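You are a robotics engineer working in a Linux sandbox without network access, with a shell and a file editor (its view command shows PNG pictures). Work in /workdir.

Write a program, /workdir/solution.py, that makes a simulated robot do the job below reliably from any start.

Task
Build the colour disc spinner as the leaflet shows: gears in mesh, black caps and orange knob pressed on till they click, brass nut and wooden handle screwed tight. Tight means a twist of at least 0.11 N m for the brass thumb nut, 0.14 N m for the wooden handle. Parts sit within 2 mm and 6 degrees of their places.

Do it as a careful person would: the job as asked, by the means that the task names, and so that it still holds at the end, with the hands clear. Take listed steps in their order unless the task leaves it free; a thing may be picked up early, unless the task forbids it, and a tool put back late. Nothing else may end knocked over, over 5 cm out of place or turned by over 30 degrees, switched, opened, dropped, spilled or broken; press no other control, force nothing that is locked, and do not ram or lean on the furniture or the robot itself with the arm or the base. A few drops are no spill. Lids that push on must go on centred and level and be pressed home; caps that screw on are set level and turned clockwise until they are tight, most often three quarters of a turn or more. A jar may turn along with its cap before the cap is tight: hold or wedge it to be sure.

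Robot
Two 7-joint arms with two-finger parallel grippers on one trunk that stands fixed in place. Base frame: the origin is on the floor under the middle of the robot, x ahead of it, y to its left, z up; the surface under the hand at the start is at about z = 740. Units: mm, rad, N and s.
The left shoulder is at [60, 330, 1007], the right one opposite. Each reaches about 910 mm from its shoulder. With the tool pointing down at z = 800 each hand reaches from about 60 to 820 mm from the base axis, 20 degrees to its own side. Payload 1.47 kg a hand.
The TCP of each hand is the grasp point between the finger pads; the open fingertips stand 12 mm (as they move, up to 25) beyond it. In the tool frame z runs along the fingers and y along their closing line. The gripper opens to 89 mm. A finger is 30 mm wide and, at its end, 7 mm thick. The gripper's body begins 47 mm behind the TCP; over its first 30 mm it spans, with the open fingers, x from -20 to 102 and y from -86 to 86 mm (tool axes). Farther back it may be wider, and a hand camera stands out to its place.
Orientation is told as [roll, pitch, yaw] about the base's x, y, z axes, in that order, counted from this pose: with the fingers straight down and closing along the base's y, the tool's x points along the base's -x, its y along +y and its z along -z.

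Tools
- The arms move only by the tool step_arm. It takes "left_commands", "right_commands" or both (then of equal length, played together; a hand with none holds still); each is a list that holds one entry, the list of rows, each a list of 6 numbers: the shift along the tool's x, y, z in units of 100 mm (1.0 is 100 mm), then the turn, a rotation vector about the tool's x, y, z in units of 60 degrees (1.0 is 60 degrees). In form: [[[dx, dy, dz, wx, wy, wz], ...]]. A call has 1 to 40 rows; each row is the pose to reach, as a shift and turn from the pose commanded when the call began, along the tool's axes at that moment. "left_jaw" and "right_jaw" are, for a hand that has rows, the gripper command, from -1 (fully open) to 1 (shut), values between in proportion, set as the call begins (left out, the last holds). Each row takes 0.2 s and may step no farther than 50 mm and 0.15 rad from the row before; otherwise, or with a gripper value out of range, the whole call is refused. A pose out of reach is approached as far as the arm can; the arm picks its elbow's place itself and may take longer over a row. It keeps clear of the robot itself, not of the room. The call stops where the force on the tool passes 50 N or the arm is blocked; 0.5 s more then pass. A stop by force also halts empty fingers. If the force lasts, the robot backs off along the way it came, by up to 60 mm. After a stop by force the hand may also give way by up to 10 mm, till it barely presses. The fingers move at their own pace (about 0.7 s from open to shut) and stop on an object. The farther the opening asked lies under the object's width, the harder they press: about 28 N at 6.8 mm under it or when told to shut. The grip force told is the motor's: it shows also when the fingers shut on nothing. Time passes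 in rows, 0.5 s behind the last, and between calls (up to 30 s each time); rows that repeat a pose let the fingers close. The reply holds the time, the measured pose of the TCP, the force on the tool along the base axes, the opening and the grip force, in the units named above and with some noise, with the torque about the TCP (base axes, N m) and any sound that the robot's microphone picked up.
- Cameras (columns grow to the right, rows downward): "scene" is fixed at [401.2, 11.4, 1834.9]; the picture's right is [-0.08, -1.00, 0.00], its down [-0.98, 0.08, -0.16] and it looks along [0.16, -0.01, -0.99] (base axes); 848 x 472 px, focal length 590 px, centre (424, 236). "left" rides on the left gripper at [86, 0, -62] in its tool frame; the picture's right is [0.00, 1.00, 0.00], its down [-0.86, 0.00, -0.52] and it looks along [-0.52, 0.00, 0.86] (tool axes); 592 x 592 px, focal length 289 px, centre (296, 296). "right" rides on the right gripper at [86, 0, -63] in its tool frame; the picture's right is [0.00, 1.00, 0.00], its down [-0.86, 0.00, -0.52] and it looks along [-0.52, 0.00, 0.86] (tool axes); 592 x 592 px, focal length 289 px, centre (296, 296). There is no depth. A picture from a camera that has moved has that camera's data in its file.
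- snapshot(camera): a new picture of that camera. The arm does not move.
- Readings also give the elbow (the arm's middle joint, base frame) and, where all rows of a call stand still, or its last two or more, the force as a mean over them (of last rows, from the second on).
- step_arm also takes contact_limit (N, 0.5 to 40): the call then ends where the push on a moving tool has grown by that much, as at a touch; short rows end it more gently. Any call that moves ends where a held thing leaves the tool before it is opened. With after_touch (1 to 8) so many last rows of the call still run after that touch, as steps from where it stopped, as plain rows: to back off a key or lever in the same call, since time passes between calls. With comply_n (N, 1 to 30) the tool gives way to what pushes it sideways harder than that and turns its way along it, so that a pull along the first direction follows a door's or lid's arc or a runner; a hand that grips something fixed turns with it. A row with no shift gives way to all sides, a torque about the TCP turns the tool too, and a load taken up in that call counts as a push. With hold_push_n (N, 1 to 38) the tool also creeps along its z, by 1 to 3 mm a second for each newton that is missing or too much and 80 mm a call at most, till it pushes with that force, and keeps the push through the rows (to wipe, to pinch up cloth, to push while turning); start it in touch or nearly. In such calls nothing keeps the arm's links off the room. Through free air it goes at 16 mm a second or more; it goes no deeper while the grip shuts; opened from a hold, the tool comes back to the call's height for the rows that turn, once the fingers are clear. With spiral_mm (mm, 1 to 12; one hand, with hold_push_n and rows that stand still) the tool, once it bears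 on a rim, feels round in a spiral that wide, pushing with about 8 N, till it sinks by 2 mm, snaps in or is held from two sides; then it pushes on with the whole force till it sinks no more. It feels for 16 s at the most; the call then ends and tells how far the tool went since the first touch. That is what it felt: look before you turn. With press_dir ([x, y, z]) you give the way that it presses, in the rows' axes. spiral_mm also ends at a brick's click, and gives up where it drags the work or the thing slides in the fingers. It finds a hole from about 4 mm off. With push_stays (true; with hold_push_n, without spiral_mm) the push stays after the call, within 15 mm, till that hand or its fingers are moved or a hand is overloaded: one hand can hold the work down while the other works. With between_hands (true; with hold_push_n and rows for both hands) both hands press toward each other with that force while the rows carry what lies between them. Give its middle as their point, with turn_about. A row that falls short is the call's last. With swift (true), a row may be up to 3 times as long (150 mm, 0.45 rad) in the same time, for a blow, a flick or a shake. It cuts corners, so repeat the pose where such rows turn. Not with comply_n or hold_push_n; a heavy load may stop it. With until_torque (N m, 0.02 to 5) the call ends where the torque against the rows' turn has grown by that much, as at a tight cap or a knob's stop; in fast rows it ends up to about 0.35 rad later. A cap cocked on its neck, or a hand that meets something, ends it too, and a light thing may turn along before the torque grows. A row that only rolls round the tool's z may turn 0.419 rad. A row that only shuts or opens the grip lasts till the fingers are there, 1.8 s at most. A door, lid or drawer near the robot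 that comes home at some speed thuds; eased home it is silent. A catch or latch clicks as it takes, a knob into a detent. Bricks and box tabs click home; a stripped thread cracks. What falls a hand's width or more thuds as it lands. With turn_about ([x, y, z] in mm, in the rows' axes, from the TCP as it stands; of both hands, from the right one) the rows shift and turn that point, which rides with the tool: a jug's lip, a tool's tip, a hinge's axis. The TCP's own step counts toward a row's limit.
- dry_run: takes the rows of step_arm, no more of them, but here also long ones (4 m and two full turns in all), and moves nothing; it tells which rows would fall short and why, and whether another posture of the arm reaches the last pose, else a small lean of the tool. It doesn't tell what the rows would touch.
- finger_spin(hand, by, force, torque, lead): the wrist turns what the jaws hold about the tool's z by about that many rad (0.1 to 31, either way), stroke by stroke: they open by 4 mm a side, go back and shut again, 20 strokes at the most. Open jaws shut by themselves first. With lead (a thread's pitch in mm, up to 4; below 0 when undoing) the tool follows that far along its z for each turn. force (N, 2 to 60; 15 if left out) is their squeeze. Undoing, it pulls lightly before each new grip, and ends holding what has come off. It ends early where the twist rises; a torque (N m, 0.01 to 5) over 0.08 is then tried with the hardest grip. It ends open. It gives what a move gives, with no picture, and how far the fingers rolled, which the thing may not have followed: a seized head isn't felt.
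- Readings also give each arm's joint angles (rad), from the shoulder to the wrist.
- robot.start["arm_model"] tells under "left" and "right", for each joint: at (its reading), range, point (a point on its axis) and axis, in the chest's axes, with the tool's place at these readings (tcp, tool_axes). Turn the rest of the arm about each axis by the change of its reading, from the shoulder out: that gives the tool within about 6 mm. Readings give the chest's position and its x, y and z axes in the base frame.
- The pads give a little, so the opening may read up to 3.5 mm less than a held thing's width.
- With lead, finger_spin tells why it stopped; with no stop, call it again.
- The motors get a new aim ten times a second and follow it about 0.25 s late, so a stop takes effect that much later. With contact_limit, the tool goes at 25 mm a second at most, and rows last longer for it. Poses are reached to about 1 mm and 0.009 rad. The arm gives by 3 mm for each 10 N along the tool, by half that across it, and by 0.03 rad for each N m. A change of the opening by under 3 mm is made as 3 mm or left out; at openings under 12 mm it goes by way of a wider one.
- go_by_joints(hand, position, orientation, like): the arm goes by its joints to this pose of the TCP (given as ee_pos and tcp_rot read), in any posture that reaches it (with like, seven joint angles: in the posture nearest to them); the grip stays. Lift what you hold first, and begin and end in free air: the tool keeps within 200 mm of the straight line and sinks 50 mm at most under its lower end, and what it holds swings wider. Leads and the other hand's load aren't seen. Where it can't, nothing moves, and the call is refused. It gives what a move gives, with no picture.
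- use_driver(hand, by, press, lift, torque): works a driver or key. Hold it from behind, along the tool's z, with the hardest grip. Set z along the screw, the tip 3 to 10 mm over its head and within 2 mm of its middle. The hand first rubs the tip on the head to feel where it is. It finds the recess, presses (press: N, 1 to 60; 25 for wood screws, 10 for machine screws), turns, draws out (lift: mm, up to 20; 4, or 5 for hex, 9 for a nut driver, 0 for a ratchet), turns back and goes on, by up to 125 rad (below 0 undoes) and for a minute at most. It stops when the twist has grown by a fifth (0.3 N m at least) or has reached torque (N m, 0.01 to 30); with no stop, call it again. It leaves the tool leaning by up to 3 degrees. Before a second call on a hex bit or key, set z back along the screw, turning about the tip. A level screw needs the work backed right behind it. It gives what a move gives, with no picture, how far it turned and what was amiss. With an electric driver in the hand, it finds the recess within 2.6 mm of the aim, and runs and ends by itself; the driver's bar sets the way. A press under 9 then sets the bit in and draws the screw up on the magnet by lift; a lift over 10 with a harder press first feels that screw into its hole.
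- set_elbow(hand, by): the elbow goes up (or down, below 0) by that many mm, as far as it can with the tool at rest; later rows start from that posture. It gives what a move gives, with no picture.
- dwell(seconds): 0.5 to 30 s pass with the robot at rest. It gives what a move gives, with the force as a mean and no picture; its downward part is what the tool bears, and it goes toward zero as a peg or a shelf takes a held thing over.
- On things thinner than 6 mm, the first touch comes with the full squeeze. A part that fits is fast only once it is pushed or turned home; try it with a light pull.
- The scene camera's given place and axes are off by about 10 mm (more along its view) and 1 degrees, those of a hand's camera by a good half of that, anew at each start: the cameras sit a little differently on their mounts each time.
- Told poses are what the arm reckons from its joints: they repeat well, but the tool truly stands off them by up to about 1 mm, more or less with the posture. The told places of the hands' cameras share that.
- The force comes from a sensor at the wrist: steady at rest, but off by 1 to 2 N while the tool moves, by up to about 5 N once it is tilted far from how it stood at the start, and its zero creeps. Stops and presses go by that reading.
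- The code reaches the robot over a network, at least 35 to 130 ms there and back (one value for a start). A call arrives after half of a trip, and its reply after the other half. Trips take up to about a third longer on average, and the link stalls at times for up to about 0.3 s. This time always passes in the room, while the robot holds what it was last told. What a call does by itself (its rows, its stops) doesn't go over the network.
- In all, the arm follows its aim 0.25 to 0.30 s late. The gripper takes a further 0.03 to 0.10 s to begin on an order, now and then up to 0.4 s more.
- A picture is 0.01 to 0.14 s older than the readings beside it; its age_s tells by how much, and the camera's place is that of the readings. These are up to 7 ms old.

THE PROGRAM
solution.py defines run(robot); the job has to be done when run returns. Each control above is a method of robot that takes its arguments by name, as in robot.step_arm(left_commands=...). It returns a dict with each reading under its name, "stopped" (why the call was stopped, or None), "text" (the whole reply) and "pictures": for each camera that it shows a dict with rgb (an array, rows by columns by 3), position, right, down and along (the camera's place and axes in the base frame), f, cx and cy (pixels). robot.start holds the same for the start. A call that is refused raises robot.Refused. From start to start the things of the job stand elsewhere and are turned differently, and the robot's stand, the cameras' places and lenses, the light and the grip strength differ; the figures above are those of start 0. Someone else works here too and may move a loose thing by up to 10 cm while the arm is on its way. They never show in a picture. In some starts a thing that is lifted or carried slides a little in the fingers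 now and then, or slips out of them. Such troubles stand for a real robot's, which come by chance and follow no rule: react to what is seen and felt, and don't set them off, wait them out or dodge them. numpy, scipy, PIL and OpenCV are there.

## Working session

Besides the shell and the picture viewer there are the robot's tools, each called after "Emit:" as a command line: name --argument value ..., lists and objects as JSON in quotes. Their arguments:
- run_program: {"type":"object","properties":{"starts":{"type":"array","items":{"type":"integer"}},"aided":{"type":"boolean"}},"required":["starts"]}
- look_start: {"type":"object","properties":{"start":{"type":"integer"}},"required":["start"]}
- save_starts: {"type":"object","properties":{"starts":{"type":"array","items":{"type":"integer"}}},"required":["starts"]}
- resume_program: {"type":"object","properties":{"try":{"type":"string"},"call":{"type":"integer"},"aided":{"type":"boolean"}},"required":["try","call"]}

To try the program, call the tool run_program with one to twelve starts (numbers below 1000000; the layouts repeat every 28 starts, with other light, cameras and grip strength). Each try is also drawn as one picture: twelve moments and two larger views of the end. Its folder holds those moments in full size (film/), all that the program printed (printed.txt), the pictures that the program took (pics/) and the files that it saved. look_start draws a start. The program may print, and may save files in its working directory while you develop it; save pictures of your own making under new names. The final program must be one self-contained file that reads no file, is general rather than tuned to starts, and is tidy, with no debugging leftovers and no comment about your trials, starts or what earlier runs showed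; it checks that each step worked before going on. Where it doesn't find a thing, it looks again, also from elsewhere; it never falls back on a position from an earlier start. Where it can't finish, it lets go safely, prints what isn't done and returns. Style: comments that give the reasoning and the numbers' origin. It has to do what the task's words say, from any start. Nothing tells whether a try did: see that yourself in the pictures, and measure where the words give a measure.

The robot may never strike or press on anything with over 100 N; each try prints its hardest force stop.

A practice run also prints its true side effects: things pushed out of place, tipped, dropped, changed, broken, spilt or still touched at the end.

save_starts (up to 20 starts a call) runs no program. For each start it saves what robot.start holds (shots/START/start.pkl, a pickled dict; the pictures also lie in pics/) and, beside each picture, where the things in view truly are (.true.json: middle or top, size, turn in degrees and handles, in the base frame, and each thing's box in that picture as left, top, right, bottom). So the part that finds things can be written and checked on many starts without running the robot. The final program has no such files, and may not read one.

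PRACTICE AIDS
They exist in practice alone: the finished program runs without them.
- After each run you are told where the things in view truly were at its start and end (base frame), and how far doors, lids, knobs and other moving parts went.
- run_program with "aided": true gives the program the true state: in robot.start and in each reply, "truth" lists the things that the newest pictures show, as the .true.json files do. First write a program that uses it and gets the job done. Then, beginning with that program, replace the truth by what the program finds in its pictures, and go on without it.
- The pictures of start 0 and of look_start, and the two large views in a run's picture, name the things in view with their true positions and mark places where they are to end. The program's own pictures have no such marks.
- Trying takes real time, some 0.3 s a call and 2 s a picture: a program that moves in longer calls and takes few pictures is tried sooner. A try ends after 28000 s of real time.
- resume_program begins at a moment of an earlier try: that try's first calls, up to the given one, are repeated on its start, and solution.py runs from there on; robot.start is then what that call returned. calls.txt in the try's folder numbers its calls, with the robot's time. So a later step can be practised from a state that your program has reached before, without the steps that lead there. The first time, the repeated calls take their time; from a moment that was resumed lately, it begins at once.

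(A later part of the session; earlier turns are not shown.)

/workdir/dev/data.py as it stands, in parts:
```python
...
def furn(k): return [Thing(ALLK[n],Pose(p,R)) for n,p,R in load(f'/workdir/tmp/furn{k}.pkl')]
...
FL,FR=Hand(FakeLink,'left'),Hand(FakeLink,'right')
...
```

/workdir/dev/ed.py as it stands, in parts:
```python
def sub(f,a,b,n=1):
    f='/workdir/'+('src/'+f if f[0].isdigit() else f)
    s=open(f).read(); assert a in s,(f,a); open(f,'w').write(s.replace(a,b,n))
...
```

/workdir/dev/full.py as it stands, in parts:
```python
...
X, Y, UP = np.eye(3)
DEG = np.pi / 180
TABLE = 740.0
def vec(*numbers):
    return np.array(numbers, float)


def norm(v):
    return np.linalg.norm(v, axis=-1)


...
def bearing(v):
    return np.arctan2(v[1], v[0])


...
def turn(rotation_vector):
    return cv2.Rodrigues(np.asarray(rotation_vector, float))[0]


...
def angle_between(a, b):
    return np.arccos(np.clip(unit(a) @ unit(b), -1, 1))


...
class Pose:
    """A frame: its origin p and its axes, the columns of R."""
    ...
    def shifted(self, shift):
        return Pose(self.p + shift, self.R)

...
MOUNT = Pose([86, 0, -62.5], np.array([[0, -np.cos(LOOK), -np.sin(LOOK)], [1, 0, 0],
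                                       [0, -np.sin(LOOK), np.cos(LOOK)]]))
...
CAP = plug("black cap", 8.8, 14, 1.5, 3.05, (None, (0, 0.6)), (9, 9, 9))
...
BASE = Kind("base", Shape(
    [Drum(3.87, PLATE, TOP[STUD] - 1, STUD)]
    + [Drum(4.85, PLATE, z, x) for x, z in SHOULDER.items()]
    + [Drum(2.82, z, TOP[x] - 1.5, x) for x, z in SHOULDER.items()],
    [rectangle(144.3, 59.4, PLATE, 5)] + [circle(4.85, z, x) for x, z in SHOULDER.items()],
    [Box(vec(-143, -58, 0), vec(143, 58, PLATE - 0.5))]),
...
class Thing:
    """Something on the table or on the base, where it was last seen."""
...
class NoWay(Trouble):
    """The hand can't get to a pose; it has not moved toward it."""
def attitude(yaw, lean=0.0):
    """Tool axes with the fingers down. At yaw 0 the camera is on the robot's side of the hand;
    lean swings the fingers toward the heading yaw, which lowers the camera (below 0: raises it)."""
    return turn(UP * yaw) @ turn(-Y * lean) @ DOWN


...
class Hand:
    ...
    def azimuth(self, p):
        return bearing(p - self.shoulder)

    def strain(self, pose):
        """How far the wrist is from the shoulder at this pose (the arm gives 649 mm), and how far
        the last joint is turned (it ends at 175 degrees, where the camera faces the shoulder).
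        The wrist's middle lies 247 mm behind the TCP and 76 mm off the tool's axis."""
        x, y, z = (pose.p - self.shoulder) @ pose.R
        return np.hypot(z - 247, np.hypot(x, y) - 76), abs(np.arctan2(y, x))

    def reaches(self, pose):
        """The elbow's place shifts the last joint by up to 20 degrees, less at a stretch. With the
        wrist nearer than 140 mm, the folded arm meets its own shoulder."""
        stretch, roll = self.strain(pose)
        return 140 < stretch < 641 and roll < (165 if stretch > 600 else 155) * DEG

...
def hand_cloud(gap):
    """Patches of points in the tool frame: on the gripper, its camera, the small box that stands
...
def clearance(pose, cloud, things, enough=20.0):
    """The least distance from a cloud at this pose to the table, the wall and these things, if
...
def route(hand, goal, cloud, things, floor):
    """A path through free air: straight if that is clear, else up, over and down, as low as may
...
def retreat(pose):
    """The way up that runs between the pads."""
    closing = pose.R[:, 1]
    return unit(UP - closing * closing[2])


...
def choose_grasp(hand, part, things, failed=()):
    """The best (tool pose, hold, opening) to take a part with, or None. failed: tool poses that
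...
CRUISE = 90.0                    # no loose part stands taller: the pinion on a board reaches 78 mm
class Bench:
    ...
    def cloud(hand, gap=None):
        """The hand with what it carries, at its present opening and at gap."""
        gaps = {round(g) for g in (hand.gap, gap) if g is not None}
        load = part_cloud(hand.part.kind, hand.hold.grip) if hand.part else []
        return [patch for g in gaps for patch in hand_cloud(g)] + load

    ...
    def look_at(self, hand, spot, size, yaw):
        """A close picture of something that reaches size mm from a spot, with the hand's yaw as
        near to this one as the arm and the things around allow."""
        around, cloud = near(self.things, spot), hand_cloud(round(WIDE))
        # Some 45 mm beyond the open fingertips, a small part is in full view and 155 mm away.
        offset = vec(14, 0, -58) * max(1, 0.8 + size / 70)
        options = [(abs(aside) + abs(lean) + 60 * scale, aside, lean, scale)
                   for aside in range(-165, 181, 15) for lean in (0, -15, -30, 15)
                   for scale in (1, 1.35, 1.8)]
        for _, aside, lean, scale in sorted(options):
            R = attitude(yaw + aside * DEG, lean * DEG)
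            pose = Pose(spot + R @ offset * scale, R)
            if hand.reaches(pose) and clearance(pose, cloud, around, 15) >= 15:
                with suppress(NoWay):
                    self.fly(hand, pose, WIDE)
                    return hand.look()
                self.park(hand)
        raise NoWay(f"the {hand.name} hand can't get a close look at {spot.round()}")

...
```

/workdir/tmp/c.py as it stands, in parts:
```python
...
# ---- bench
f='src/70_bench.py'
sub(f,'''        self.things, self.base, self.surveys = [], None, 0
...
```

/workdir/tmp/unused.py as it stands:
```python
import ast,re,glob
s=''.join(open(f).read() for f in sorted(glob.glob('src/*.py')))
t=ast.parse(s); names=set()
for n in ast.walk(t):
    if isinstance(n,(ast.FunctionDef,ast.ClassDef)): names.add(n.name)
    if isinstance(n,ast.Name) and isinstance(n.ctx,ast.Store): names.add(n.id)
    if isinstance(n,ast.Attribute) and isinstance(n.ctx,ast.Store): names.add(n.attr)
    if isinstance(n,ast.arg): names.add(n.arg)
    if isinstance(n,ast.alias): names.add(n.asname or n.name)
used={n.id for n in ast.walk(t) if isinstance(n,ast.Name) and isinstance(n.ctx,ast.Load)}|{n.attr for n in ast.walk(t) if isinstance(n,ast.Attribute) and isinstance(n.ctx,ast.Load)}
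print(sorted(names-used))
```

```bash
cd /workdir; ls runs/037_start235; cat runs/037_start235/printed.txt; wc -l runs/037_start235/calls.txt; sed -n 1,3p runs/037_start235/calls.txt; cat dev/build.sh; sed -n 1,118p src/35_kit.py; grep -n "def gripper_boxes" -A28 src/*.py; ls -la --time-style=full-iso runs/03[67]*/printed.txt
```

```text
calls.txt
film.png
printed.txt
solution.py
tall grey spacer on the first axle: the left hand was stopped on its way: stopped in row 13 (left hand): the held thing left the tool; the commanded pose is now the measured one
green pinion on the long axle: the left hand was stopped on its way: stopped in row 27 (left hand): the held thing left the tool; the commanded pose is now the measured one
green pinion on the long axle: the left hand was stopped on its way: stopped in row 12 (left hand): the held thing left the tool; the commanded pose is now the measured one
black cap on the middle axle: it isn't at [ 835. -241.  748.]
black cap on the middle axle: it isn't at [397. -36. 796.]
black cap on the middle axle: it isn't at [243.  24. 749.]
black cap on the middle axle: the right hand can't get a close look at [ 924. -275.  748.]
black cap on the middle axle: it is nowhere to be seen
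black cap on the middle axle: it isn't at [242.  24. 749.]
black cap on the middle axle: the right hand can't get a close look at [ 924. -275.  748.]
black cap on the middle axle: it is nowhere to be seen
black cap on the middle axle: it isn't at [ 545. -468.  769.]
black cap on the middle axle: it isn't at [ 547. -613.  768.]
black cap on the middle axle: it isn't at [437.   6. 778.]
black cap on the middle axle: it isn't at [ 618. -161.  756.]
black cap on the middle axle: the right hand can't get a close look at [ 924. -274.  748.]
black cap on the middle axle: it is nowhere to be seen
black cap on the middle axle: it isn't at [ 794. -439.  751.]
black cap on the middle axle: it isn't at [ 543. -471.  772.]
black cap on the middle axle: it isn't at [ 245. -165.  749.]
black cap on the middle axle: it isn't at [ 247. -198.  751.]
black cap on the middle axle: it isn't at [ 540. -476.  755.]
black cap on the middle axle: it isn't at [ 244. -205.  794.]
Stopped: black cap on the middle axle could not be done. Not done: black cap on the middle axle, orange knob on the crank pin, rainbow disc on the long axle, brass nut on the long axle.
1462 runs/037_start235/calls.txt
1 1.9 s go_by_joints
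2 3.3 s go_by_joints
3 9.2 s step_arm
#!/bin/bash
cd /workdir; cat src/*.py > dev/full.py


class Kind:
    """A kind of thing. Sizes were measured in close pictures; radii are as they appear there,
    about 0.15 mm under the true ones.
    colours:   the ranges that its paint shows (see likeness).
    footprint: half length, half width and corner radius of its outline from above.
    grip:      width of the section that the pads take, and from where to where it runs along z.
    period:    the turn about z after which it fits its place again; 0 if it is round.
    tilts:     the tilts (degrees) at which it rests on a flat top.
    props:     more tilts that it may have where an edge props it up.
    bore:      the radius of a hole that is open at the underside alone.
    deck:      the height of a wide face on which a part can lie.
    wheel:     a second section like grip, by which it can be turned over."""

    def __init__(self, name, shape, height, colours, footprint, grip=(0, 0, 0), period=0.0,
                 tilts=(0,), props=(), bore=0.0, deck=0.0, wheel=None):
        self.name, self.shape, self.height, self.middle = name, shape, height, UP * height / 2
        self.colours, self.footprint, self.period, self.tilts = colours, footprint, period, tilts
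        self.grip_width, self.grip_from, self.grip_to = grip
        self.props, self.bore, self.deck = props, bore, deck
        self.sections = [grip, wheel] if wheel else [grip]
        self.size = max(height / 2, footprint[0])     # how far it reaches from its middle
        self.spins = np.linspace(0, period, 4 if period > 1 else 3, False) if period else [0]


NEUTRAL, WOOD, BLUE = (None, (0, 9)), ((18, 50), (0.38, 1)), ((205, 240), (0.2, 1))
# The disc's sectors, but for the orange that is the table's and the pale blue that is the base's.
RAINBOW = [((90, 208), (0.3, 1)), ((208, 236), (0.58, 1)), ((236, 362), (0.3, 1)),
           ((49, 60), (0.5, 1))]


def tube(name, height, colour):
    creases = [circle(r, z) for r in (9.87, 5.0) for z in (0, height)]
    return Kind(name, Shape([Drum(9.87, 0, height)], creases), height, [colour], (10, 10, 10),
                (20, 0, height), tilts=(0, 90), props=(30, 60))


def plug(name, r, height, bevel, bore, colour, footprint):
    """A round part with a hole below and a bevelled top."""
    creases = [circle(r, 0), circle(bore, 0), circle(r - bevel, height)]
    shape = Shape([Drum(r, 0, height - bevel)], creases, [Drum(r - bevel, 1, height)],
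                  circle(r, height - bevel))
    return Kind(name, shape, height, [colour], footprint, (round(2 * r), 0, height - bevel),
                tilts=(0, 90, 180), props=(40, 70, 110, 140), bore=bore)


def slab(name, x, y, height, colours, corner=0.0, blocks=()):
    body = Box(vec(-x, -y, 0), vec(x, y, height - 0.3))
    return Kind(name, Shape([], [rectangle(x, y, height, 6)], [body, *blocks]), height, colours,
                (x, y, corner), deck=0 if blocks else height)


# The gears have module 3: a tooth's flank runs from 3.75 mm inside the pitch circle (1.5 mm of
# radius a tooth) to 2.5 mm outside it. The 12-tooth wheels have a gap on their x axis.
SMALL_FLANK = [(14.15, 1.9), (18, 1.9), (20.5, 0.7)]
LARGE_FLANK = [(32.2, 2.75), (36, 1.87), (38.5, 0.8)]
CRANK = 32.0                     # the crank pin stands this far out on the red gear's x axis
WHITE = tube("short white spacer", 10, (None, (0.75, 9)))
GREY = tube("tall grey spacer", 20, (None, (0, 1.1)))
CAP = plug("black cap", 8.8, 14, 1.5, 3.05, (None, (0, 0.6)), (9, 9, 9))
KNOB = plug("orange knob", 7.85, 30, 1.8, 3.1, ((22, 30), (0.64, 1)), (15, 8, 2))
NUT = plug("brass nut", 12.8, 15, 2.0, 3.0, ((39, 52), (0.6, 1)), (13, 13, 13))
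HANDLE = plug("wooden handle", 12.86, 75, 5.8, 4.05, ((31, 36), (0.38, 0.55)), (37, 13.5, 4))
YELLOW = Kind("yellow double gear", Shape(
    [Drum(9.85, 20, 30)], [circle(9.85, 30), circle(4.95, 30)], [Drum(36, 0, 8), Drum(18, 8, 20)],
    underside=[circle(4.95, 0), teeth(24, 0, LARGE_FLANK)],
    keyed=[teeth(24, 8, LARGE_FLANK), teeth(12, 20, SMALL_FLANK, np.pi / 12)]),
    30, [((39, 56), (0.65, 1))], (36, 36, 36), (20, 20, 30), np.pi / 6, (0, 142, 180), (12, 24),
    deck=8, wheel=(77, 0, 8))
CRANK_PIN = Shape([Drum(2.9, 8, 21, CRANK)], [circle(2, 22, CRANK)])
RED = Kind("red crank gear", Shape(
    [Drum(11.85, 8, 20), *CRANK_PIN.drums], [circle(11.85, 20), circle(4.95, 20)], [Drum(45, 0, 8)],
    keyed=[teeth(30, 8, [(41.2, 2.65), (45, 1.8), (47.5, 0.7)])]),
    20, [((-6, 9), (0.45, 1))], (45, 45, 45), (24, 8, 20), np.pi / 15, props=(10, 20), deck=8)
GREEN = Kind("green pinion", Shape(
    [Drum(12.8, 8, 47.5)], [circle(12.8, 47.5), circle(5.1, 62), circle(5.1, 0)],
    [Drum(18, 0, 8), Box(vec(-7.7, -7.7, 40), vec(7.7, 7.7, 61.8))],
    keyed=[*(teeth(12, z, SMALL_FLANK, np.pi / 12) for z in (8, 0)),
           *(rectangle(7.87, 7.87, z) for z in (62, 47.5)),
           *(line((x, y, 47.5), (x, y, 62), 2.5) for x, y in product((-7.87, 7.87), repeat=2))]),
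    62, [((95, 140), (0.35, 1))], (18, 18, 18), (26, 8, 47.5), np.pi / 6,
    (0, 100.5), (20, 75, 90, 115))
DISC = Kind("rainbow disc", Shape(
    [Drum(16, 3, 13.6)], [circle(16, 13.6), circle(53.9, 3)], [Drum(55, 0, 3)],
    keyed=[rectangle(8.27, 8.27, 13.6)]),
    14, RAINBOW, (54, 54, 54), (32, 3, 13.6), np.pi / 2, props=(8, 16), deck=3)

# A gear turned by a tooth looks the same but for its second wheel, its square or its crank pin:
# the turn from tooth to tooth, and how many of these it takes till all is the same again.
TWINS = {YELLOW: (np.pi / 12, 2), GREEN: (np.pi / 6, 3), RED: (np.pi / 15, 30)}

# In the order in which they are sought: a large part can hold a patch that passes for a small one.
KIT = [RED, DISC, YELLOW, GREEN, HANDLE, KNOB, NUT, CAP, CAP, GREY, WHITE, WHITE]

# The base's x runs from the stud to the long axle. Heights are over its underside.
PLATE = 22.0
STUD, AXLE1, AXLE2, AXLE3 = -122.0, -35.0, 28.0, 82.0
SHOULDER = {AXLE1: 63.0, AXLE2: 63.0, AXLE3: 95.0}      # where 10 mm of steel narrows to 6 mm
TOP = {STUD: 35.0, AXLE1: 72.5, AXLE2: 72.5, AXLE3: 106.0}
BASE = Kind("base", Shape(
    [Drum(3.87, PLATE, TOP[STUD] - 1, STUD)]
    + [Drum(4.85, PLATE, z, x) for x, z in SHOULDER.items()]
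    + [Drum(2.82, z, TOP[x] - 1.5, x) for x, z in SHOULDER.items()],
    [rectangle(144.3, 59.4, PLATE, 5)] + [circle(4.85, z, x) for x, z in SHOULDER.items()],
    [Box(vec(-143, -58, 0), vec(143, 58, PLATE - 0.5))]),
    PLATE, [BLUE], (145, 60, 0), deck=PLATE)

# What else stands on the table. The cloth in the tray rises to 61 mm. The leaflet is a 420 mm
# wide roof whose printed side leans back by 20 degrees; it is sought by the strip along its foot.
BOARD = slab("board", 115, 110, 16, [((36, 60), (0.15, 0.36))])
TRAY = slab("tray", 149, 99, 25, [NEUTRAL, BLUE], 12, [Box(vec(-135, -80, 25), vec(135, 80, 62))])
SHIRT = slab("shirt", 165, 109, 10, [((22, 34), (0.62, 1))])
LEAFLET = Kind("leaflet", Shape(
    [], [line((-210, 0, 0), (210, 0, 0), 6),
         *(line((x, 0, 0), (x, 150, 0), 6) for x in (-210, 210))],
    [Box(vec(-210, 0, -0.3), vec(210, 282, -180))]), 0, [NEUTRAL], (210, 30, 0))
LEAFLET_FACE = Pose([0, -30, 0], turn(X * 70 * DEG))
src/20_camera.py:55:def gripper_boxes(gap):
src/20_camera.py-56-    """The gripper in its own frame, as measured in the other hand's pictures. One stack of
src/20_camera.py-57-    boxes: the finger, the rib on its back, its joint and its links for each side, then the body."""
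src/20_camera.py-58-    end, y = pad_end(gap) + 0.8, gap / 2
src/20_camera.py-59-    side = np.array([[(-16, y, end), (16, y + 7.5, end - 36)],
src/20_camera.py-60-                     [(-9, y + 7, end - 7), (9, y + 14, end - 36)],
src/20_camera.py-61-                     [(-18, y, end - 36), (18, y + 26, end - 56)],
src/20_camera.py-62-                     [(-18, min(y, 10), end - 50), (18, min(y + 50, 86), -47)]])
src/20_camera.py-63-    corners = np.r_[side, side * (1, -1, 1), [[(-38, -50, -47), (38, 50, -160)]]]
src/20_camera.py-64-    return Box(corners[:, 0], corners[:, 1])
src/20_camera.py-65-
src/20_camera.py-66-
src/20_camera.py-67-class View:
src/20_camera.py-68-    """One picture of a hand's camera, with the tool's pose and opening when it was taken."""
src/20_camera.py-69-
src/20_camera.py-70-    def __init__(self, picture, tool, gap, mount, gains=1.0):
src/20_camera.py-71-        self.rgb = cv2.GaussianBlur(np.asarray(picture["rgb"], np.float32), (0, 0), 0.7)
src/20_camera.py-72-        burnt = np.clip((self.rgb.min(2, keepdims=True) - 225) / 25, 0, 1)  # white has no cast
src/20_camera.py-73-        self.rgb *= gains + (1 - gains) * burnt
src/20_camera.py-74-        self.f, self.centre = picture["f"], vec(picture["cx"], picture["cy"]) - 0.5
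src/20_camera.py-75-        self.tool, self.gap, self.camera = tool, gap, tool @ mount
src/20_camera.py-76-        self.gripper, self.last_tint = gripper_boxes(gap), (None, None)
src/20_camera.py-77-
src/20_camera.py-78-    def project(self, points):
src/20_camera.py-79-        c = self.camera.local(points)
src/20_camera.py-80-        return c[..., :2] / np.maximum(c[..., 2:], 1.0) * self.f + self.centre
src/20_camera.py-81-
src/20_camera.py-82-    def rays(self, pixels):
src/20_camera.py-83-        d = (np.asarray(pixels, float) - self.centre) / self.f
-rw-r--r-- 1 agent agent   22 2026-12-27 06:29:45.798072153 +0000 runs/036_start227/printed.txt
-rw-r--r-- 1 agent agent   80 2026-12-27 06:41:23.526101582 +0000 runs/036_start228/printed.txt
-rw-r--r-- 1 agent agent  171 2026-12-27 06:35:17.342086137 +0000 runs/036_start229/printed.txt
-rw-r--r-- 1 agent agent  339 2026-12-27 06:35:13.010085954 +0000 runs/036_start230/printed.txt
-rw-r--r-- 1 agent agent   22 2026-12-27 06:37:41.202092204 +0000 runs/036_start231/printed.txt
-rw-r--r-- 1 agent agent   22 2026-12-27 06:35:46.190087353 +0000 runs/036_start232/printed.txt
-rw-r--r-- 1 agent agent  250 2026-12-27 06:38:14.446093607 +0000 runs/036_start233/printed.txt
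-rw-r--r-- 1 agent agent   81 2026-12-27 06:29:45.530072141 +0000 runs/036_start234/printed.txt
-rw-r--r-- 1 agent agent   22 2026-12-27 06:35:08.146085749 +0000 runs/036_start254/printed.txt
-rw-r--r-- 1 agent agent 2004 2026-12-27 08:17:55.659378320 +0000 runs/037_start235/printed.txt
-rw-r--r-- 1 agent agent  440 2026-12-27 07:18:31.774195565 +0000 runs/037_start238/printed.txt
-rw-r--r-- 1 agent agent   22 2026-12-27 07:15:01.738186706 +0000 runs/037_start239/printed.txt
-rw-r--r-- 1 agent agent  196 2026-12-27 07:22:22.006205276 +0000 runs/037_start243/printed.txt
-rw-r--r-- 1 agent agent   22 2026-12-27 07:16:19.154189972 +0000 runs/037_start245/printed.txt
-rw-r--r-- 1 agent agent  202 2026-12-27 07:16:33.574190580 +0000 runs/037_start246/printed.txt
-rw-r--r-- 1 agent agent   22 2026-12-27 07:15:20.982187518 +0000 runs/037_start249/printed.txt
-rw-r--r-- 1 agent agent   90 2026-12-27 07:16:18.486189944 +0000 runs/037_start251/printed.txt
-rw-r--r-- 1 agent agent   22 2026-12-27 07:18:50.734196365 +0000 runs/037_start252/printed.txt
```

View /workdir/runs/037_start235/film.png

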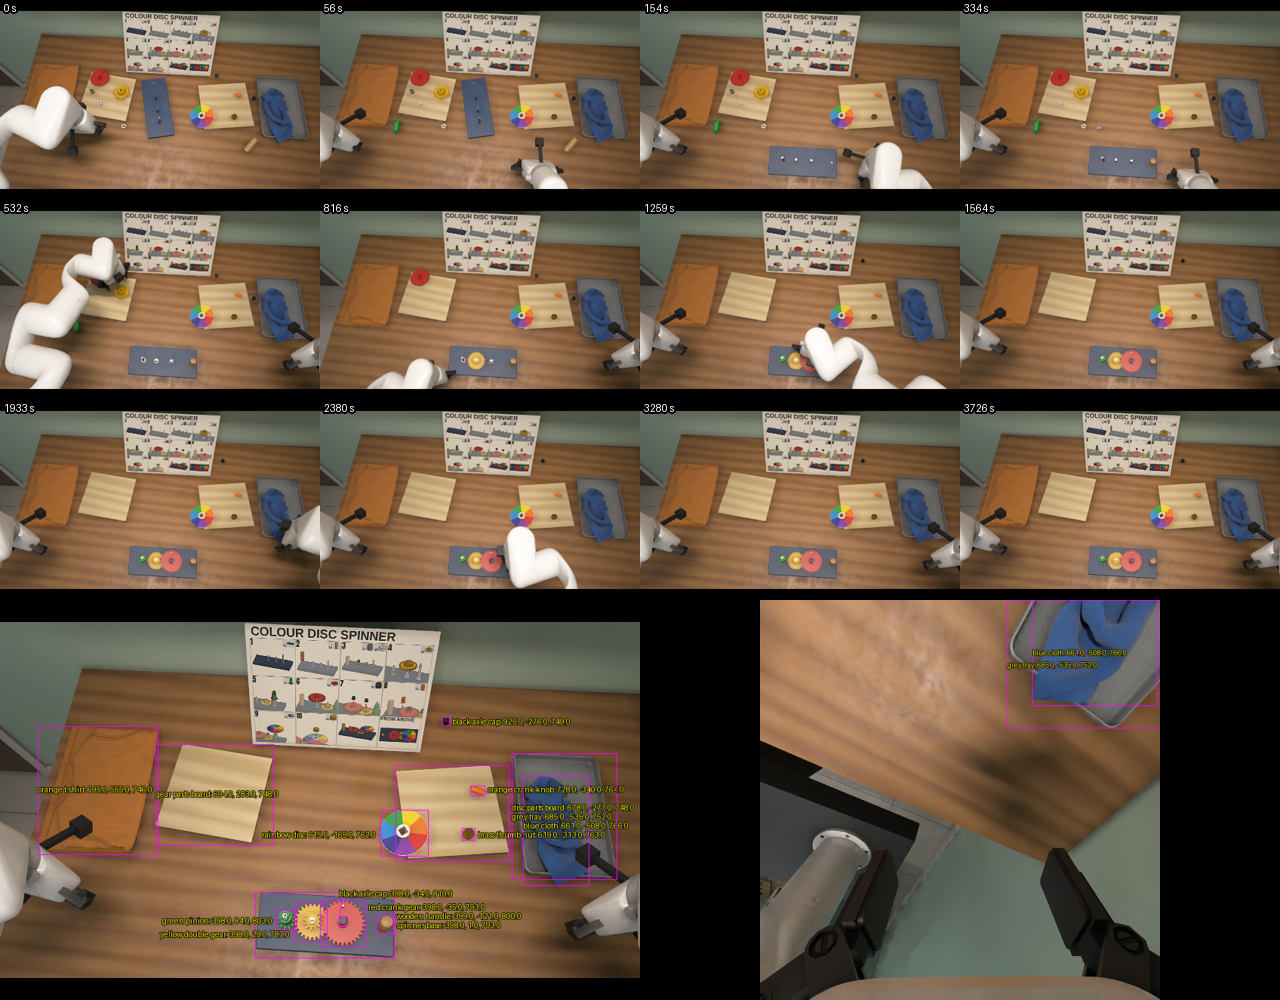

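```bash
cd /workdir; cat > tmp/far1.py <<'E'
from data import *
import full
k=235%28
F=furn(k)
for t in F: print(t.kind.name,t.pose.p,t.pose.yaw/DEG)
print(TABLE, FR.shoulder)
for tilt in (0,90):
  for x in (850,870,890,910,925,940,955):
    if tilt==0: P=Pose([x,-276,TABLE])
    else: P=Pose([x,-276,TABLE+9],turn(X*np.pi/2))
    cap=Thing(CAP,P,1)
    t0=time.time();g=choose_grasp(FR,cap,F+[cap] if 0 else F)
    print(tilt,x,None if not g else (round(angle_between(g[0].axis,-UP)/DEG),FR.strain(g[0]),g[1].cost,g[1].lean,g[2]),round(time.time()-t0,1))
spot=vec(925,-276,748)
for yaw in (0,180,150,120):
  for lean in (-60,-45,-30,-15,0,15,30,45):
    R=attitude(yaw*DEG,lean*DEG)
    out=[]
    for sc in (1,1.35,1.8):
        pose=Pose(spot+R@vec(14,0,-58)*sc,R); s=FR.strain(pose)
        out.append((round(s[0]),round(s[1]/DEG),FR.reaches(pose),round(clearance(pose,hand_cloud(89),F,30))))
    print(yaw,lean,out)
E
T=200 dev/py tmp/far1.py; grep -n "def near" -A6 src/*.py
```

```text
base [649.76  42.36 740.  ] -168.59380482914784
board [693.83 283.64 740.  ] 83.12799017257072
board [ 675.89 -276.92  740.  ] 97.1227696665951
tray [ 683.13 -536.66  740.  ] -0.05600034207903645
leaflet [834.02   0.85 740.  ] -90.15498113500325
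shirt [694.34 560.02 740.  ] 179.90253675621722
740.0 [  60. -330. 1007.]
0 850 (20, (np.float64(640.9897814722647), np.float64(0.2294799893731044)), np.float64(14.305142335958594), np.float64(-0.34906585039886595), 32) 0.5
0 870 (25, (np.float64(640.5575145757743), np.float64(0.08484701780705123)), np.float64(14.961204494349472), np.float64(-0.43633231299858233), 24) 0.3
0 890 (35, (np.float64(630.8354828612951), np.float64(0.29798218710045354)), np.float64(15.002094589724894), np.float64(-0.6108652381980155), 28) 0.3
0 910 (40, (np.float64(638.2146309647117), np.float64(0.33440195429961217)), np.float64(15.038518931616256), np.float64(-0.6981317007977319), 32) 0.4
0 925 (45, (np.float64(640.7287354801366), np.float64(0.12259404102219526)), np.float64(15.112602715320484), np.float64(-0.7853981633974483), 24) 0.4
0 940 None 0.4
0 955 None 0.4
90 850 (30, (np.float64(605.1183661443911), np.float64(0.08282547484750076)), np.float64(23.5), np.float64(-0.5235987755982988), 28) 0.5
90 870 (30, (np.float64(624.9794546974571), np.float64(0.08037755312360065)), np.float64(23.5), np.float64(-0.5235987755982988), 28) 0.2
90 890 (30, (np.float64(640.9635523574185), np.float64(0.07846007280375397)), np.float64(24.4), np.float64(-0.5235987755982988), 28) 0.2
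90 910 (45, (np.float64(627.953942728168), np.float64(0.10896889425580529)), np.float64(23.5), np.float64(-0.7853981633974483), 28) 0.2
90 925 (45, (np.float64(638.9217582326233), np.float64(0.10708765164507818)), np.float64(24.4), np.float64(-0.7853981633974483), 28) 0.2
90 940 None 0.2
90 955 None 0.2
0 -60 [(1086, 175, np.False_, -20), (1101, 175, np.False_, -20), (1120, 175, np.False_, -20)]
0 -45 [(1019, 176, np.False_, -20), (1030, 176, np.False_, -20), (1045, 176, np.False_, -20)]
0 -30 [(942, 176, np.False_, -20), (949, 176, np.False_, -20), (959, 176, np.False_, -20)]
0 -15 [(861, 177, np.False_, -19), (863, 177, np.False_, -19), (866, 176, np.False_, -19)]
0 0 [(778, 176, np.False_, -19), (775, 176, np.False_, -19), (771, 176, np.False_, -19)]
0 15 [(701, 176, np.False_, -19), (692, 176, np.False_, -15), (680, 176, np.False_, -3)]
0 30 [(638, 175, np.False_, -12), (623, 175, np.False_, -4), (604, 175, np.False_, 9)]
0 45 [(597, 173, np.False_, -5), (578, 172, np.False_, -7), (553, 172, np.False_, 7)]
180 -60 [(594, 14, np.True_, -4), (575, 13, np.True_, 8), (552, 13, np.True_, 12)]
180 -45 [(614, 7, np.True_, -9), (601, 7, np.True_, -4), (585, 7, np.True_, 8)]
180 -30 [(661, 5, np.False_, -19), (655, 5, np.False_, -18), (648, 5, np.False_, -4)]
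180 -15 [(728, 4, np.False_, -19), (729, 4, np.False_, -19), (730, 4, np.False_, -19)]
180 0 [(806, 4, np.False_, -19), (812, 3, np.False_, -19), (821, 3, np.False_, -20)]
180 15 [(887, 3, np.False_, -20), (898, 3, np.False_, -20), (913, 3, np.False_, -20)]
180 30 [(966, 3, np.False_, -20), (981, 3, np.False_, -20), (1001, 3, np.False_, -20)]
180 45 [(1038, 4, np.False_, -20), (1056, 4, np.False_, -20), (1079, 4, np.False_, -20)]
150 -60 [(620, 73, np.True_, -42), (606, 72, np.True_, -30), (590, 71, np.True_, -23)]
150 -45 [(643, 55, np.False_, -43), (633, 54, np.True_, -38), (622, 54, np.True_, -25)]
150 -30 [(684, 43, np.False_, -36), (679, 43, np.False_, -38), (674, 43, np.False_, -33)]
150 -15 [(739, 37, np.False_, -23), (740, 36, np.False_, -24), (741, 36, np.False_, -24)]
150 0 [(804, 33, np.False_, -10), (809, 33, np.False_, -8), (817, 33, np.False_, -4)]
150 15 [(872, 32, np.False_, 2), (882, 31, np.False_, 7), (895, 31, np.False_, 14)]
150 30 [(940, 32, np.False_, 14), (954, 32, np.False_, 21), (971, 32, np.False_, 30)]
150 45 [(1003, 34, np.False_, -3), (1019, 34, np.False_, 8), (1040, 34, np.False_, 22)]
120 -60 [(718, 91, np.False_, -57), (714, 91, np.False_, -70), (709, 90, np.False_, -70)]
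120 -45 [(723, 82, np.False_, -48), (720, 82, np.False_, -53), (716, 82, np.False_, -65)]
120 -30 [(739, 74, np.False_, -38), (737, 74, np.False_, -37), (736, 74, np.False_, -37)]
120 -15 [(765, 68, np.False_, -22), (766, 67, np.False_, -20), (768, 67, np.False_, -18)]
120 0 [(798, 63, np.False_, 13), (802, 62, np.False_, 17), (807, 62, np.False_, 28)]
120 15 [(837, 60, np.False_, 30), (844, 59, np.False_, 30), (853, 59, np.False_, 30)]
120 30 [(879, 58, np.False_, 30), (888, 58, np.False_, 30), (900, 58, np.False_, 30)]
120 45 [(920, 59, np.False_, -3), (931, 59, np.False_, 8), (946, 58, np.False_, 22)]
src/40_find.py:91:def near(things, spot, reach=330):
src/40_find.py-92-    return [t for t in things if t.distance(spot) < reach]
src/40_find.py-93-
src/40_find.py-94-
src/40_find.py-95-def in_front(things, centre, reach=150):
src/40_find.py-96-    """(shape, pose) of the things near enough to a place to hide a part there."""
src/40_find.py-97-    return [(t.kind.shape, t.pose) for t in near(things, centre, reach)]
```

```bash
cd /workdir; awk '{print $2,$4,$5,$6}' runs/037_start235/calls.txt | awk '$1>1080 && $1<1420' | awk '{printf "%s:%s ", $1, substr($2,1,4)}'; echo; grep -n "" runs/037_start235/calls.txt | awk -F'[: ]' '$3>1080 && $3<1420' | sed -n '1p;$p'; ls dev
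```

```text
1081.8:step 1084.0:step 1085.5:step 1086.6:step 1093.0:step 1093.1:snap 1100.0:step 1105.8:step 1107.5:step 1107.7:snap 1111.0:step 1117.1:step 1119.0:step 1120.4:go_b 1122.8:step 1122.9:snap 1124.9:step 1125.1:snap 1127.0:step 1127.1:snap 1129.4:step 1129.5:snap 1131.3:step 1131.5:snap 1133.2:step 1133.3:snap 1135.6:step 1135.8:snap 1138.2:step 1139.6:go_b 1142.0:step 1142.1:snap 1143.8:step 1144.0:snap 1146.2:step 1146.4:snap 1148.1:step 1148.3:snap 1150.0:step 1150.2:snap 1152.3:step 1152.6:snap 1172.2:step 1173.7:go_b 1178.8:step 1179.0:snap 1184.1:step 1187.3:step 1187.5:snap 1193.5:step 1195.6:step 1195.7:snap 1200.9:step 1202.5:go_b 1207.7:step 1207.8:snap 1213.0:step 1216.2:step 1216.3:snap 1222.3:step 1224.4:step 1224.6:snap 1248.4:step 1250.1:go_b 1253.5:step 1253.6:snap 1258.6:step 1258.8:snap 1262.5:step 1266.0:step 1268.1:go_b 1270.4:step 1270.6:snap 1272.5:step 1272.7:snap 1274.4:step 1274.6:snap 1276.9:step 1277.0:snap 1278.8:step 1278.9:snap 1280.7:step 1280.8:snap 1283.3:step 1283.5:snap 1286.2:step 1287.8:go_b 1290.2:step 1290.3:snap 1292.0:step 1292.2:snap 1294.5:step 1294.7:snap 1296.4:step 1296.5:snap 1298.2:step 1298.4:snap 1300.6:step 1300.8:snap 1309.7:step 1311.4:go_b 1315.2:step 1315.3:snap 1321.3:step 1322.4:step 1322.5:snap 1325.7:step 1329.9:step 1330.1:snap 1332.0:step 1332.2:snap 1333.9:step 1334.0:snap 1336.3:step 1336.4:snap 1338.3:step 1338.5:snap 1340.2:step 1340.3:snap 1342.7:step 1342.8:snap 1345.2:step 1347.0:go_b 1349.3:step 1349.5:snap 1351.2:step 1351.3:snap 1353.7:step 1354.0:snap 1355.9:step 1356.0:snap 1357.7:step 1357.9:snap 1360.2:step 1360.4:snap 1370.0:step 1371.6:go_b 1373.9:step 1374.1:snap 1376.0:step 1376.2:snap 1377.9:step 1378.1:snap 1380.3:step 1380.5:snap 1382.2:step 1382.4:snap 1384.1:step 1384.3:snap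 1386.4:step 1386.6:snap 1389.0:step 1390.5:go_b 1392.8:step 1393.0:snap 1394.7:step 1394.9:snap 1397.0:step 1397.2:snap 1398.9:step 1399.0:snap 1400.8:step 1400.9:snap 1403.2:step 1403.4:snap 
481:481 1081.8 s step_arm
645:645 1403.4 s snapshot
020: 12 starts at once -> 8 died in survey analysis ("simulator could not run this start"); probably sandbox memory (programs run in my sandbox). NEVER cat dev/full.py (whole source).
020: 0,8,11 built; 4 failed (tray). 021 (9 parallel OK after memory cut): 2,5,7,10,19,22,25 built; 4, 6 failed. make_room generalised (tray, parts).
build.sh
data.py
debug.py
ed.py
full.py
ik.py
insp.py
lg
lib0.py
mk.sh
py
sheet.py
state.py
x2.py
x_drop.py
x_more.py
x_motion.py
x_resume.py
x_vis.py
xb.sh
```

```bash
cd /workdir; cat > tmp/e_far.py <<'E'
from ed import *
sub('src/70_bench.py','''        options = [(abs(aside) + abs(lean) + 60 * scale, aside, lean, scale)
                   for aside in range(-165, 181, 15) for lean in (0, -15, -30, 15)
                   for scale in (1, 1.35, 1.8)]
        for _, aside, lean, scale in sorted(options):
''','''        # Only where the arm can't get over the spot does it stay back and lean out toward it.
        stances = product((0, -15, -30, 15), (1, 1.35, 1.8)), product((-30, -45, -60), (2.2, 2.8))
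        options = [(rank, abs(aside) + abs(lean) + 60 * scale, aside, lean, scale)
                   for rank, pairs in enumerate(stances) for lean, scale in pairs
                   for aside in range(-165, 181, 15)]
        for *_, aside, lean, scale in sorted(options):
''')
E
cat dev/ed.py; PYTHONPATH=dev python3 tmp/e_far.py; diff <(cat src/*.py) tmp/solution_v5_clean.py
cat > tmp/far2.py <<'E'
from data import *
import full
F=[t for t in furn(11) if t.kind is not BASE]
class B(Bench):
    def __init__(s): s.things=F; s.hands=(FL,FR)
    def fly(s,hand,pose,gap=None,floor=CRUISE):
        r=route(hand,pose,s.cloud(hand,gap),s.things,floor)
        if not r: raise NoWay('x')
        hand.aim=pose
    def park(s,hand): hand.aim=Pose([400,450*hand.side,1000],attitude(150*DEG*hand.side))
b=B()
for h in (FL,FR): h.look=lambda h=h:h.aim
for (x,y) in ((870,-276),(890,-276),(910,-276),(925,-276),(925,-330),(925,-400),(900,-250),(920,300)):
    h=FR if y<0 else FL; b.park(h)
    spot=vec(x,y,747);out=[];t0=time.time()
    for yaw in h.azimuth(spot)+vec(235,125)*DEG:
        try:
            P=b.look_at(h,spot,9,yaw); c=(P@MOUNT).p
            out.append((round(bearing(-P.R[:,0]*1)/DEG),round(angle_between(P.axis,-UP)/DEG),c.round().tolist(),round(norm(c-spot))))
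        except NoWay as e: out.append('none')
    cap=Thing(CAP,Pose([x,y,TABLE]),1);g=choose_grasp(h,cap,F+[cap]*0)
    r=g and route(h,g[0].shifted(45*retreat(g[0])),b.cloud(h,g[2]),F+[cap],CRUISE)
    print(x,y,out,'grasp',bool(g),'route',bool(r),round(time.time()-t0,1))
E
T=200 dev/py tmp/far2.py
for f in runs/0[23]*/printed.txt; do if grep -q "spinner is built" $f; then cut -d: -f1 $f | sort | uniq -c | sort -rn | head -1 | awk -v f=$f '{print $1,f}'; fi; done | sort -rn | head -8
```

```text
def sub(f,a,b,n=1):
    f='/workdir/'+('src/'+f if f[0].isdigit() else f)
    s=open(f).read(); assert a in s,(f,a); open(f,'w').write(s.replace(a,b,n))
def between(f,a,b,new):
    f='/workdir/'+('src/'+f if f[0].isdigit() else f)
    s=open(f).read(); i=s.index(a); j=s.index(b,i+1) if b else len(s); open(f,'w').write(s[:i]+new+s[j:])
1643,1648c1643,1646
<         # Only where the arm can't get over the spot does it stay back and lean out toward it.
<         stances = product((0, -15, -30, 15), (1, 1.35, 1.8)), product((-30, -45, -60), (2.2, 2.8))
<         options = [(rank, abs(aside) + abs(lean) + 60 * scale, aside, lean, scale)
<                    for rank, pairs in enumerate(stances) for lean, scale in pairs
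<                    for aside in range(-165, 181, 15)]
<         for *_, aside, lean, scale in sorted(options):
---
>         options = [(abs(aside) + abs(lean) + 60 * scale, aside, lean, scale)
>                    for aside in range(-165, 181, 15) for lean in (0, -15, -30, 15)
>                    for scale in (1, 1.35, 1.8)]
>         for _, aside, lean, scale in sorted(options):
870 -276 [(-151, 30, [893.0, -263.0, 901.0], 157), (-156, 30, [894.0, -265.0, 901.0], 157)] grasp True route True 0.6
890 -276 [(-151, 30, [913.0, -263.0, 901.0], 157), (-156, 30, [914.0, -265.0, 901.0], 157)] grasp True route True 0.4
910 -276 [(-136, 45, [872.0, -312.0, 964.0], 223), (174, 60, [804.0, -264.0, 943.0], 223)] grasp True route True 0.4
925 -276 [(-136, 45, [887.0, -312.0, 964.0], 223), (174, 60, [819.0, -264.0, 943.0], 223)] grasp True route True 0.4
925 -330 [(-140, 45, [885.0, -363.0, 964.0], 223), (155, 60, [829.0, -285.0, 943.0], 223)] grasp True route True 0.4
925 -400 [(-145, 45, [883.0, -430.0, 964.0], 223), (135, 45, [888.0, -364.0, 964.0], 223)] grasp True route True 0.4
900 -250 [(-135, 45, [864.0, -287.0, 964.0], 223), (160, 60, [800.0, -214.0, 943.0], 223)] grasp True route True 0.5
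920 300 [(173, 30, [926.0, 299.0, 970.0], 223), (138, 45, [881.0, 335.0, 964.0], 223)] grasp True route True 0.4
7 runs/032_start203/printed.txt
7 runs/029_start132/printed.txt
6 runs/031_start175/printed.txt
6 runs/030_start153/printed.txt
5 runs/032_start200/printed.txt
4 runs/022_start16/printed.txt
3 runs/035_start226/printed.txt
3 runs/030_start160/printed.txt
```

```bash
cd /workdir; cat src/*.py > solution.py; awk 'length>100' solution.py; python3 tmp/unused.py; python3 -c "import solution;print('imports')"; cp solution.py tmp/solution_v6_clean.py; diff solution.py tmp/solution_v5_clean.py | wc -l; ls -d runs/*_start{255,256,257,258,259,260,263,291} 2>/dev/null
```

```text
['_', '__matmul__', 'run']
imports
12
```

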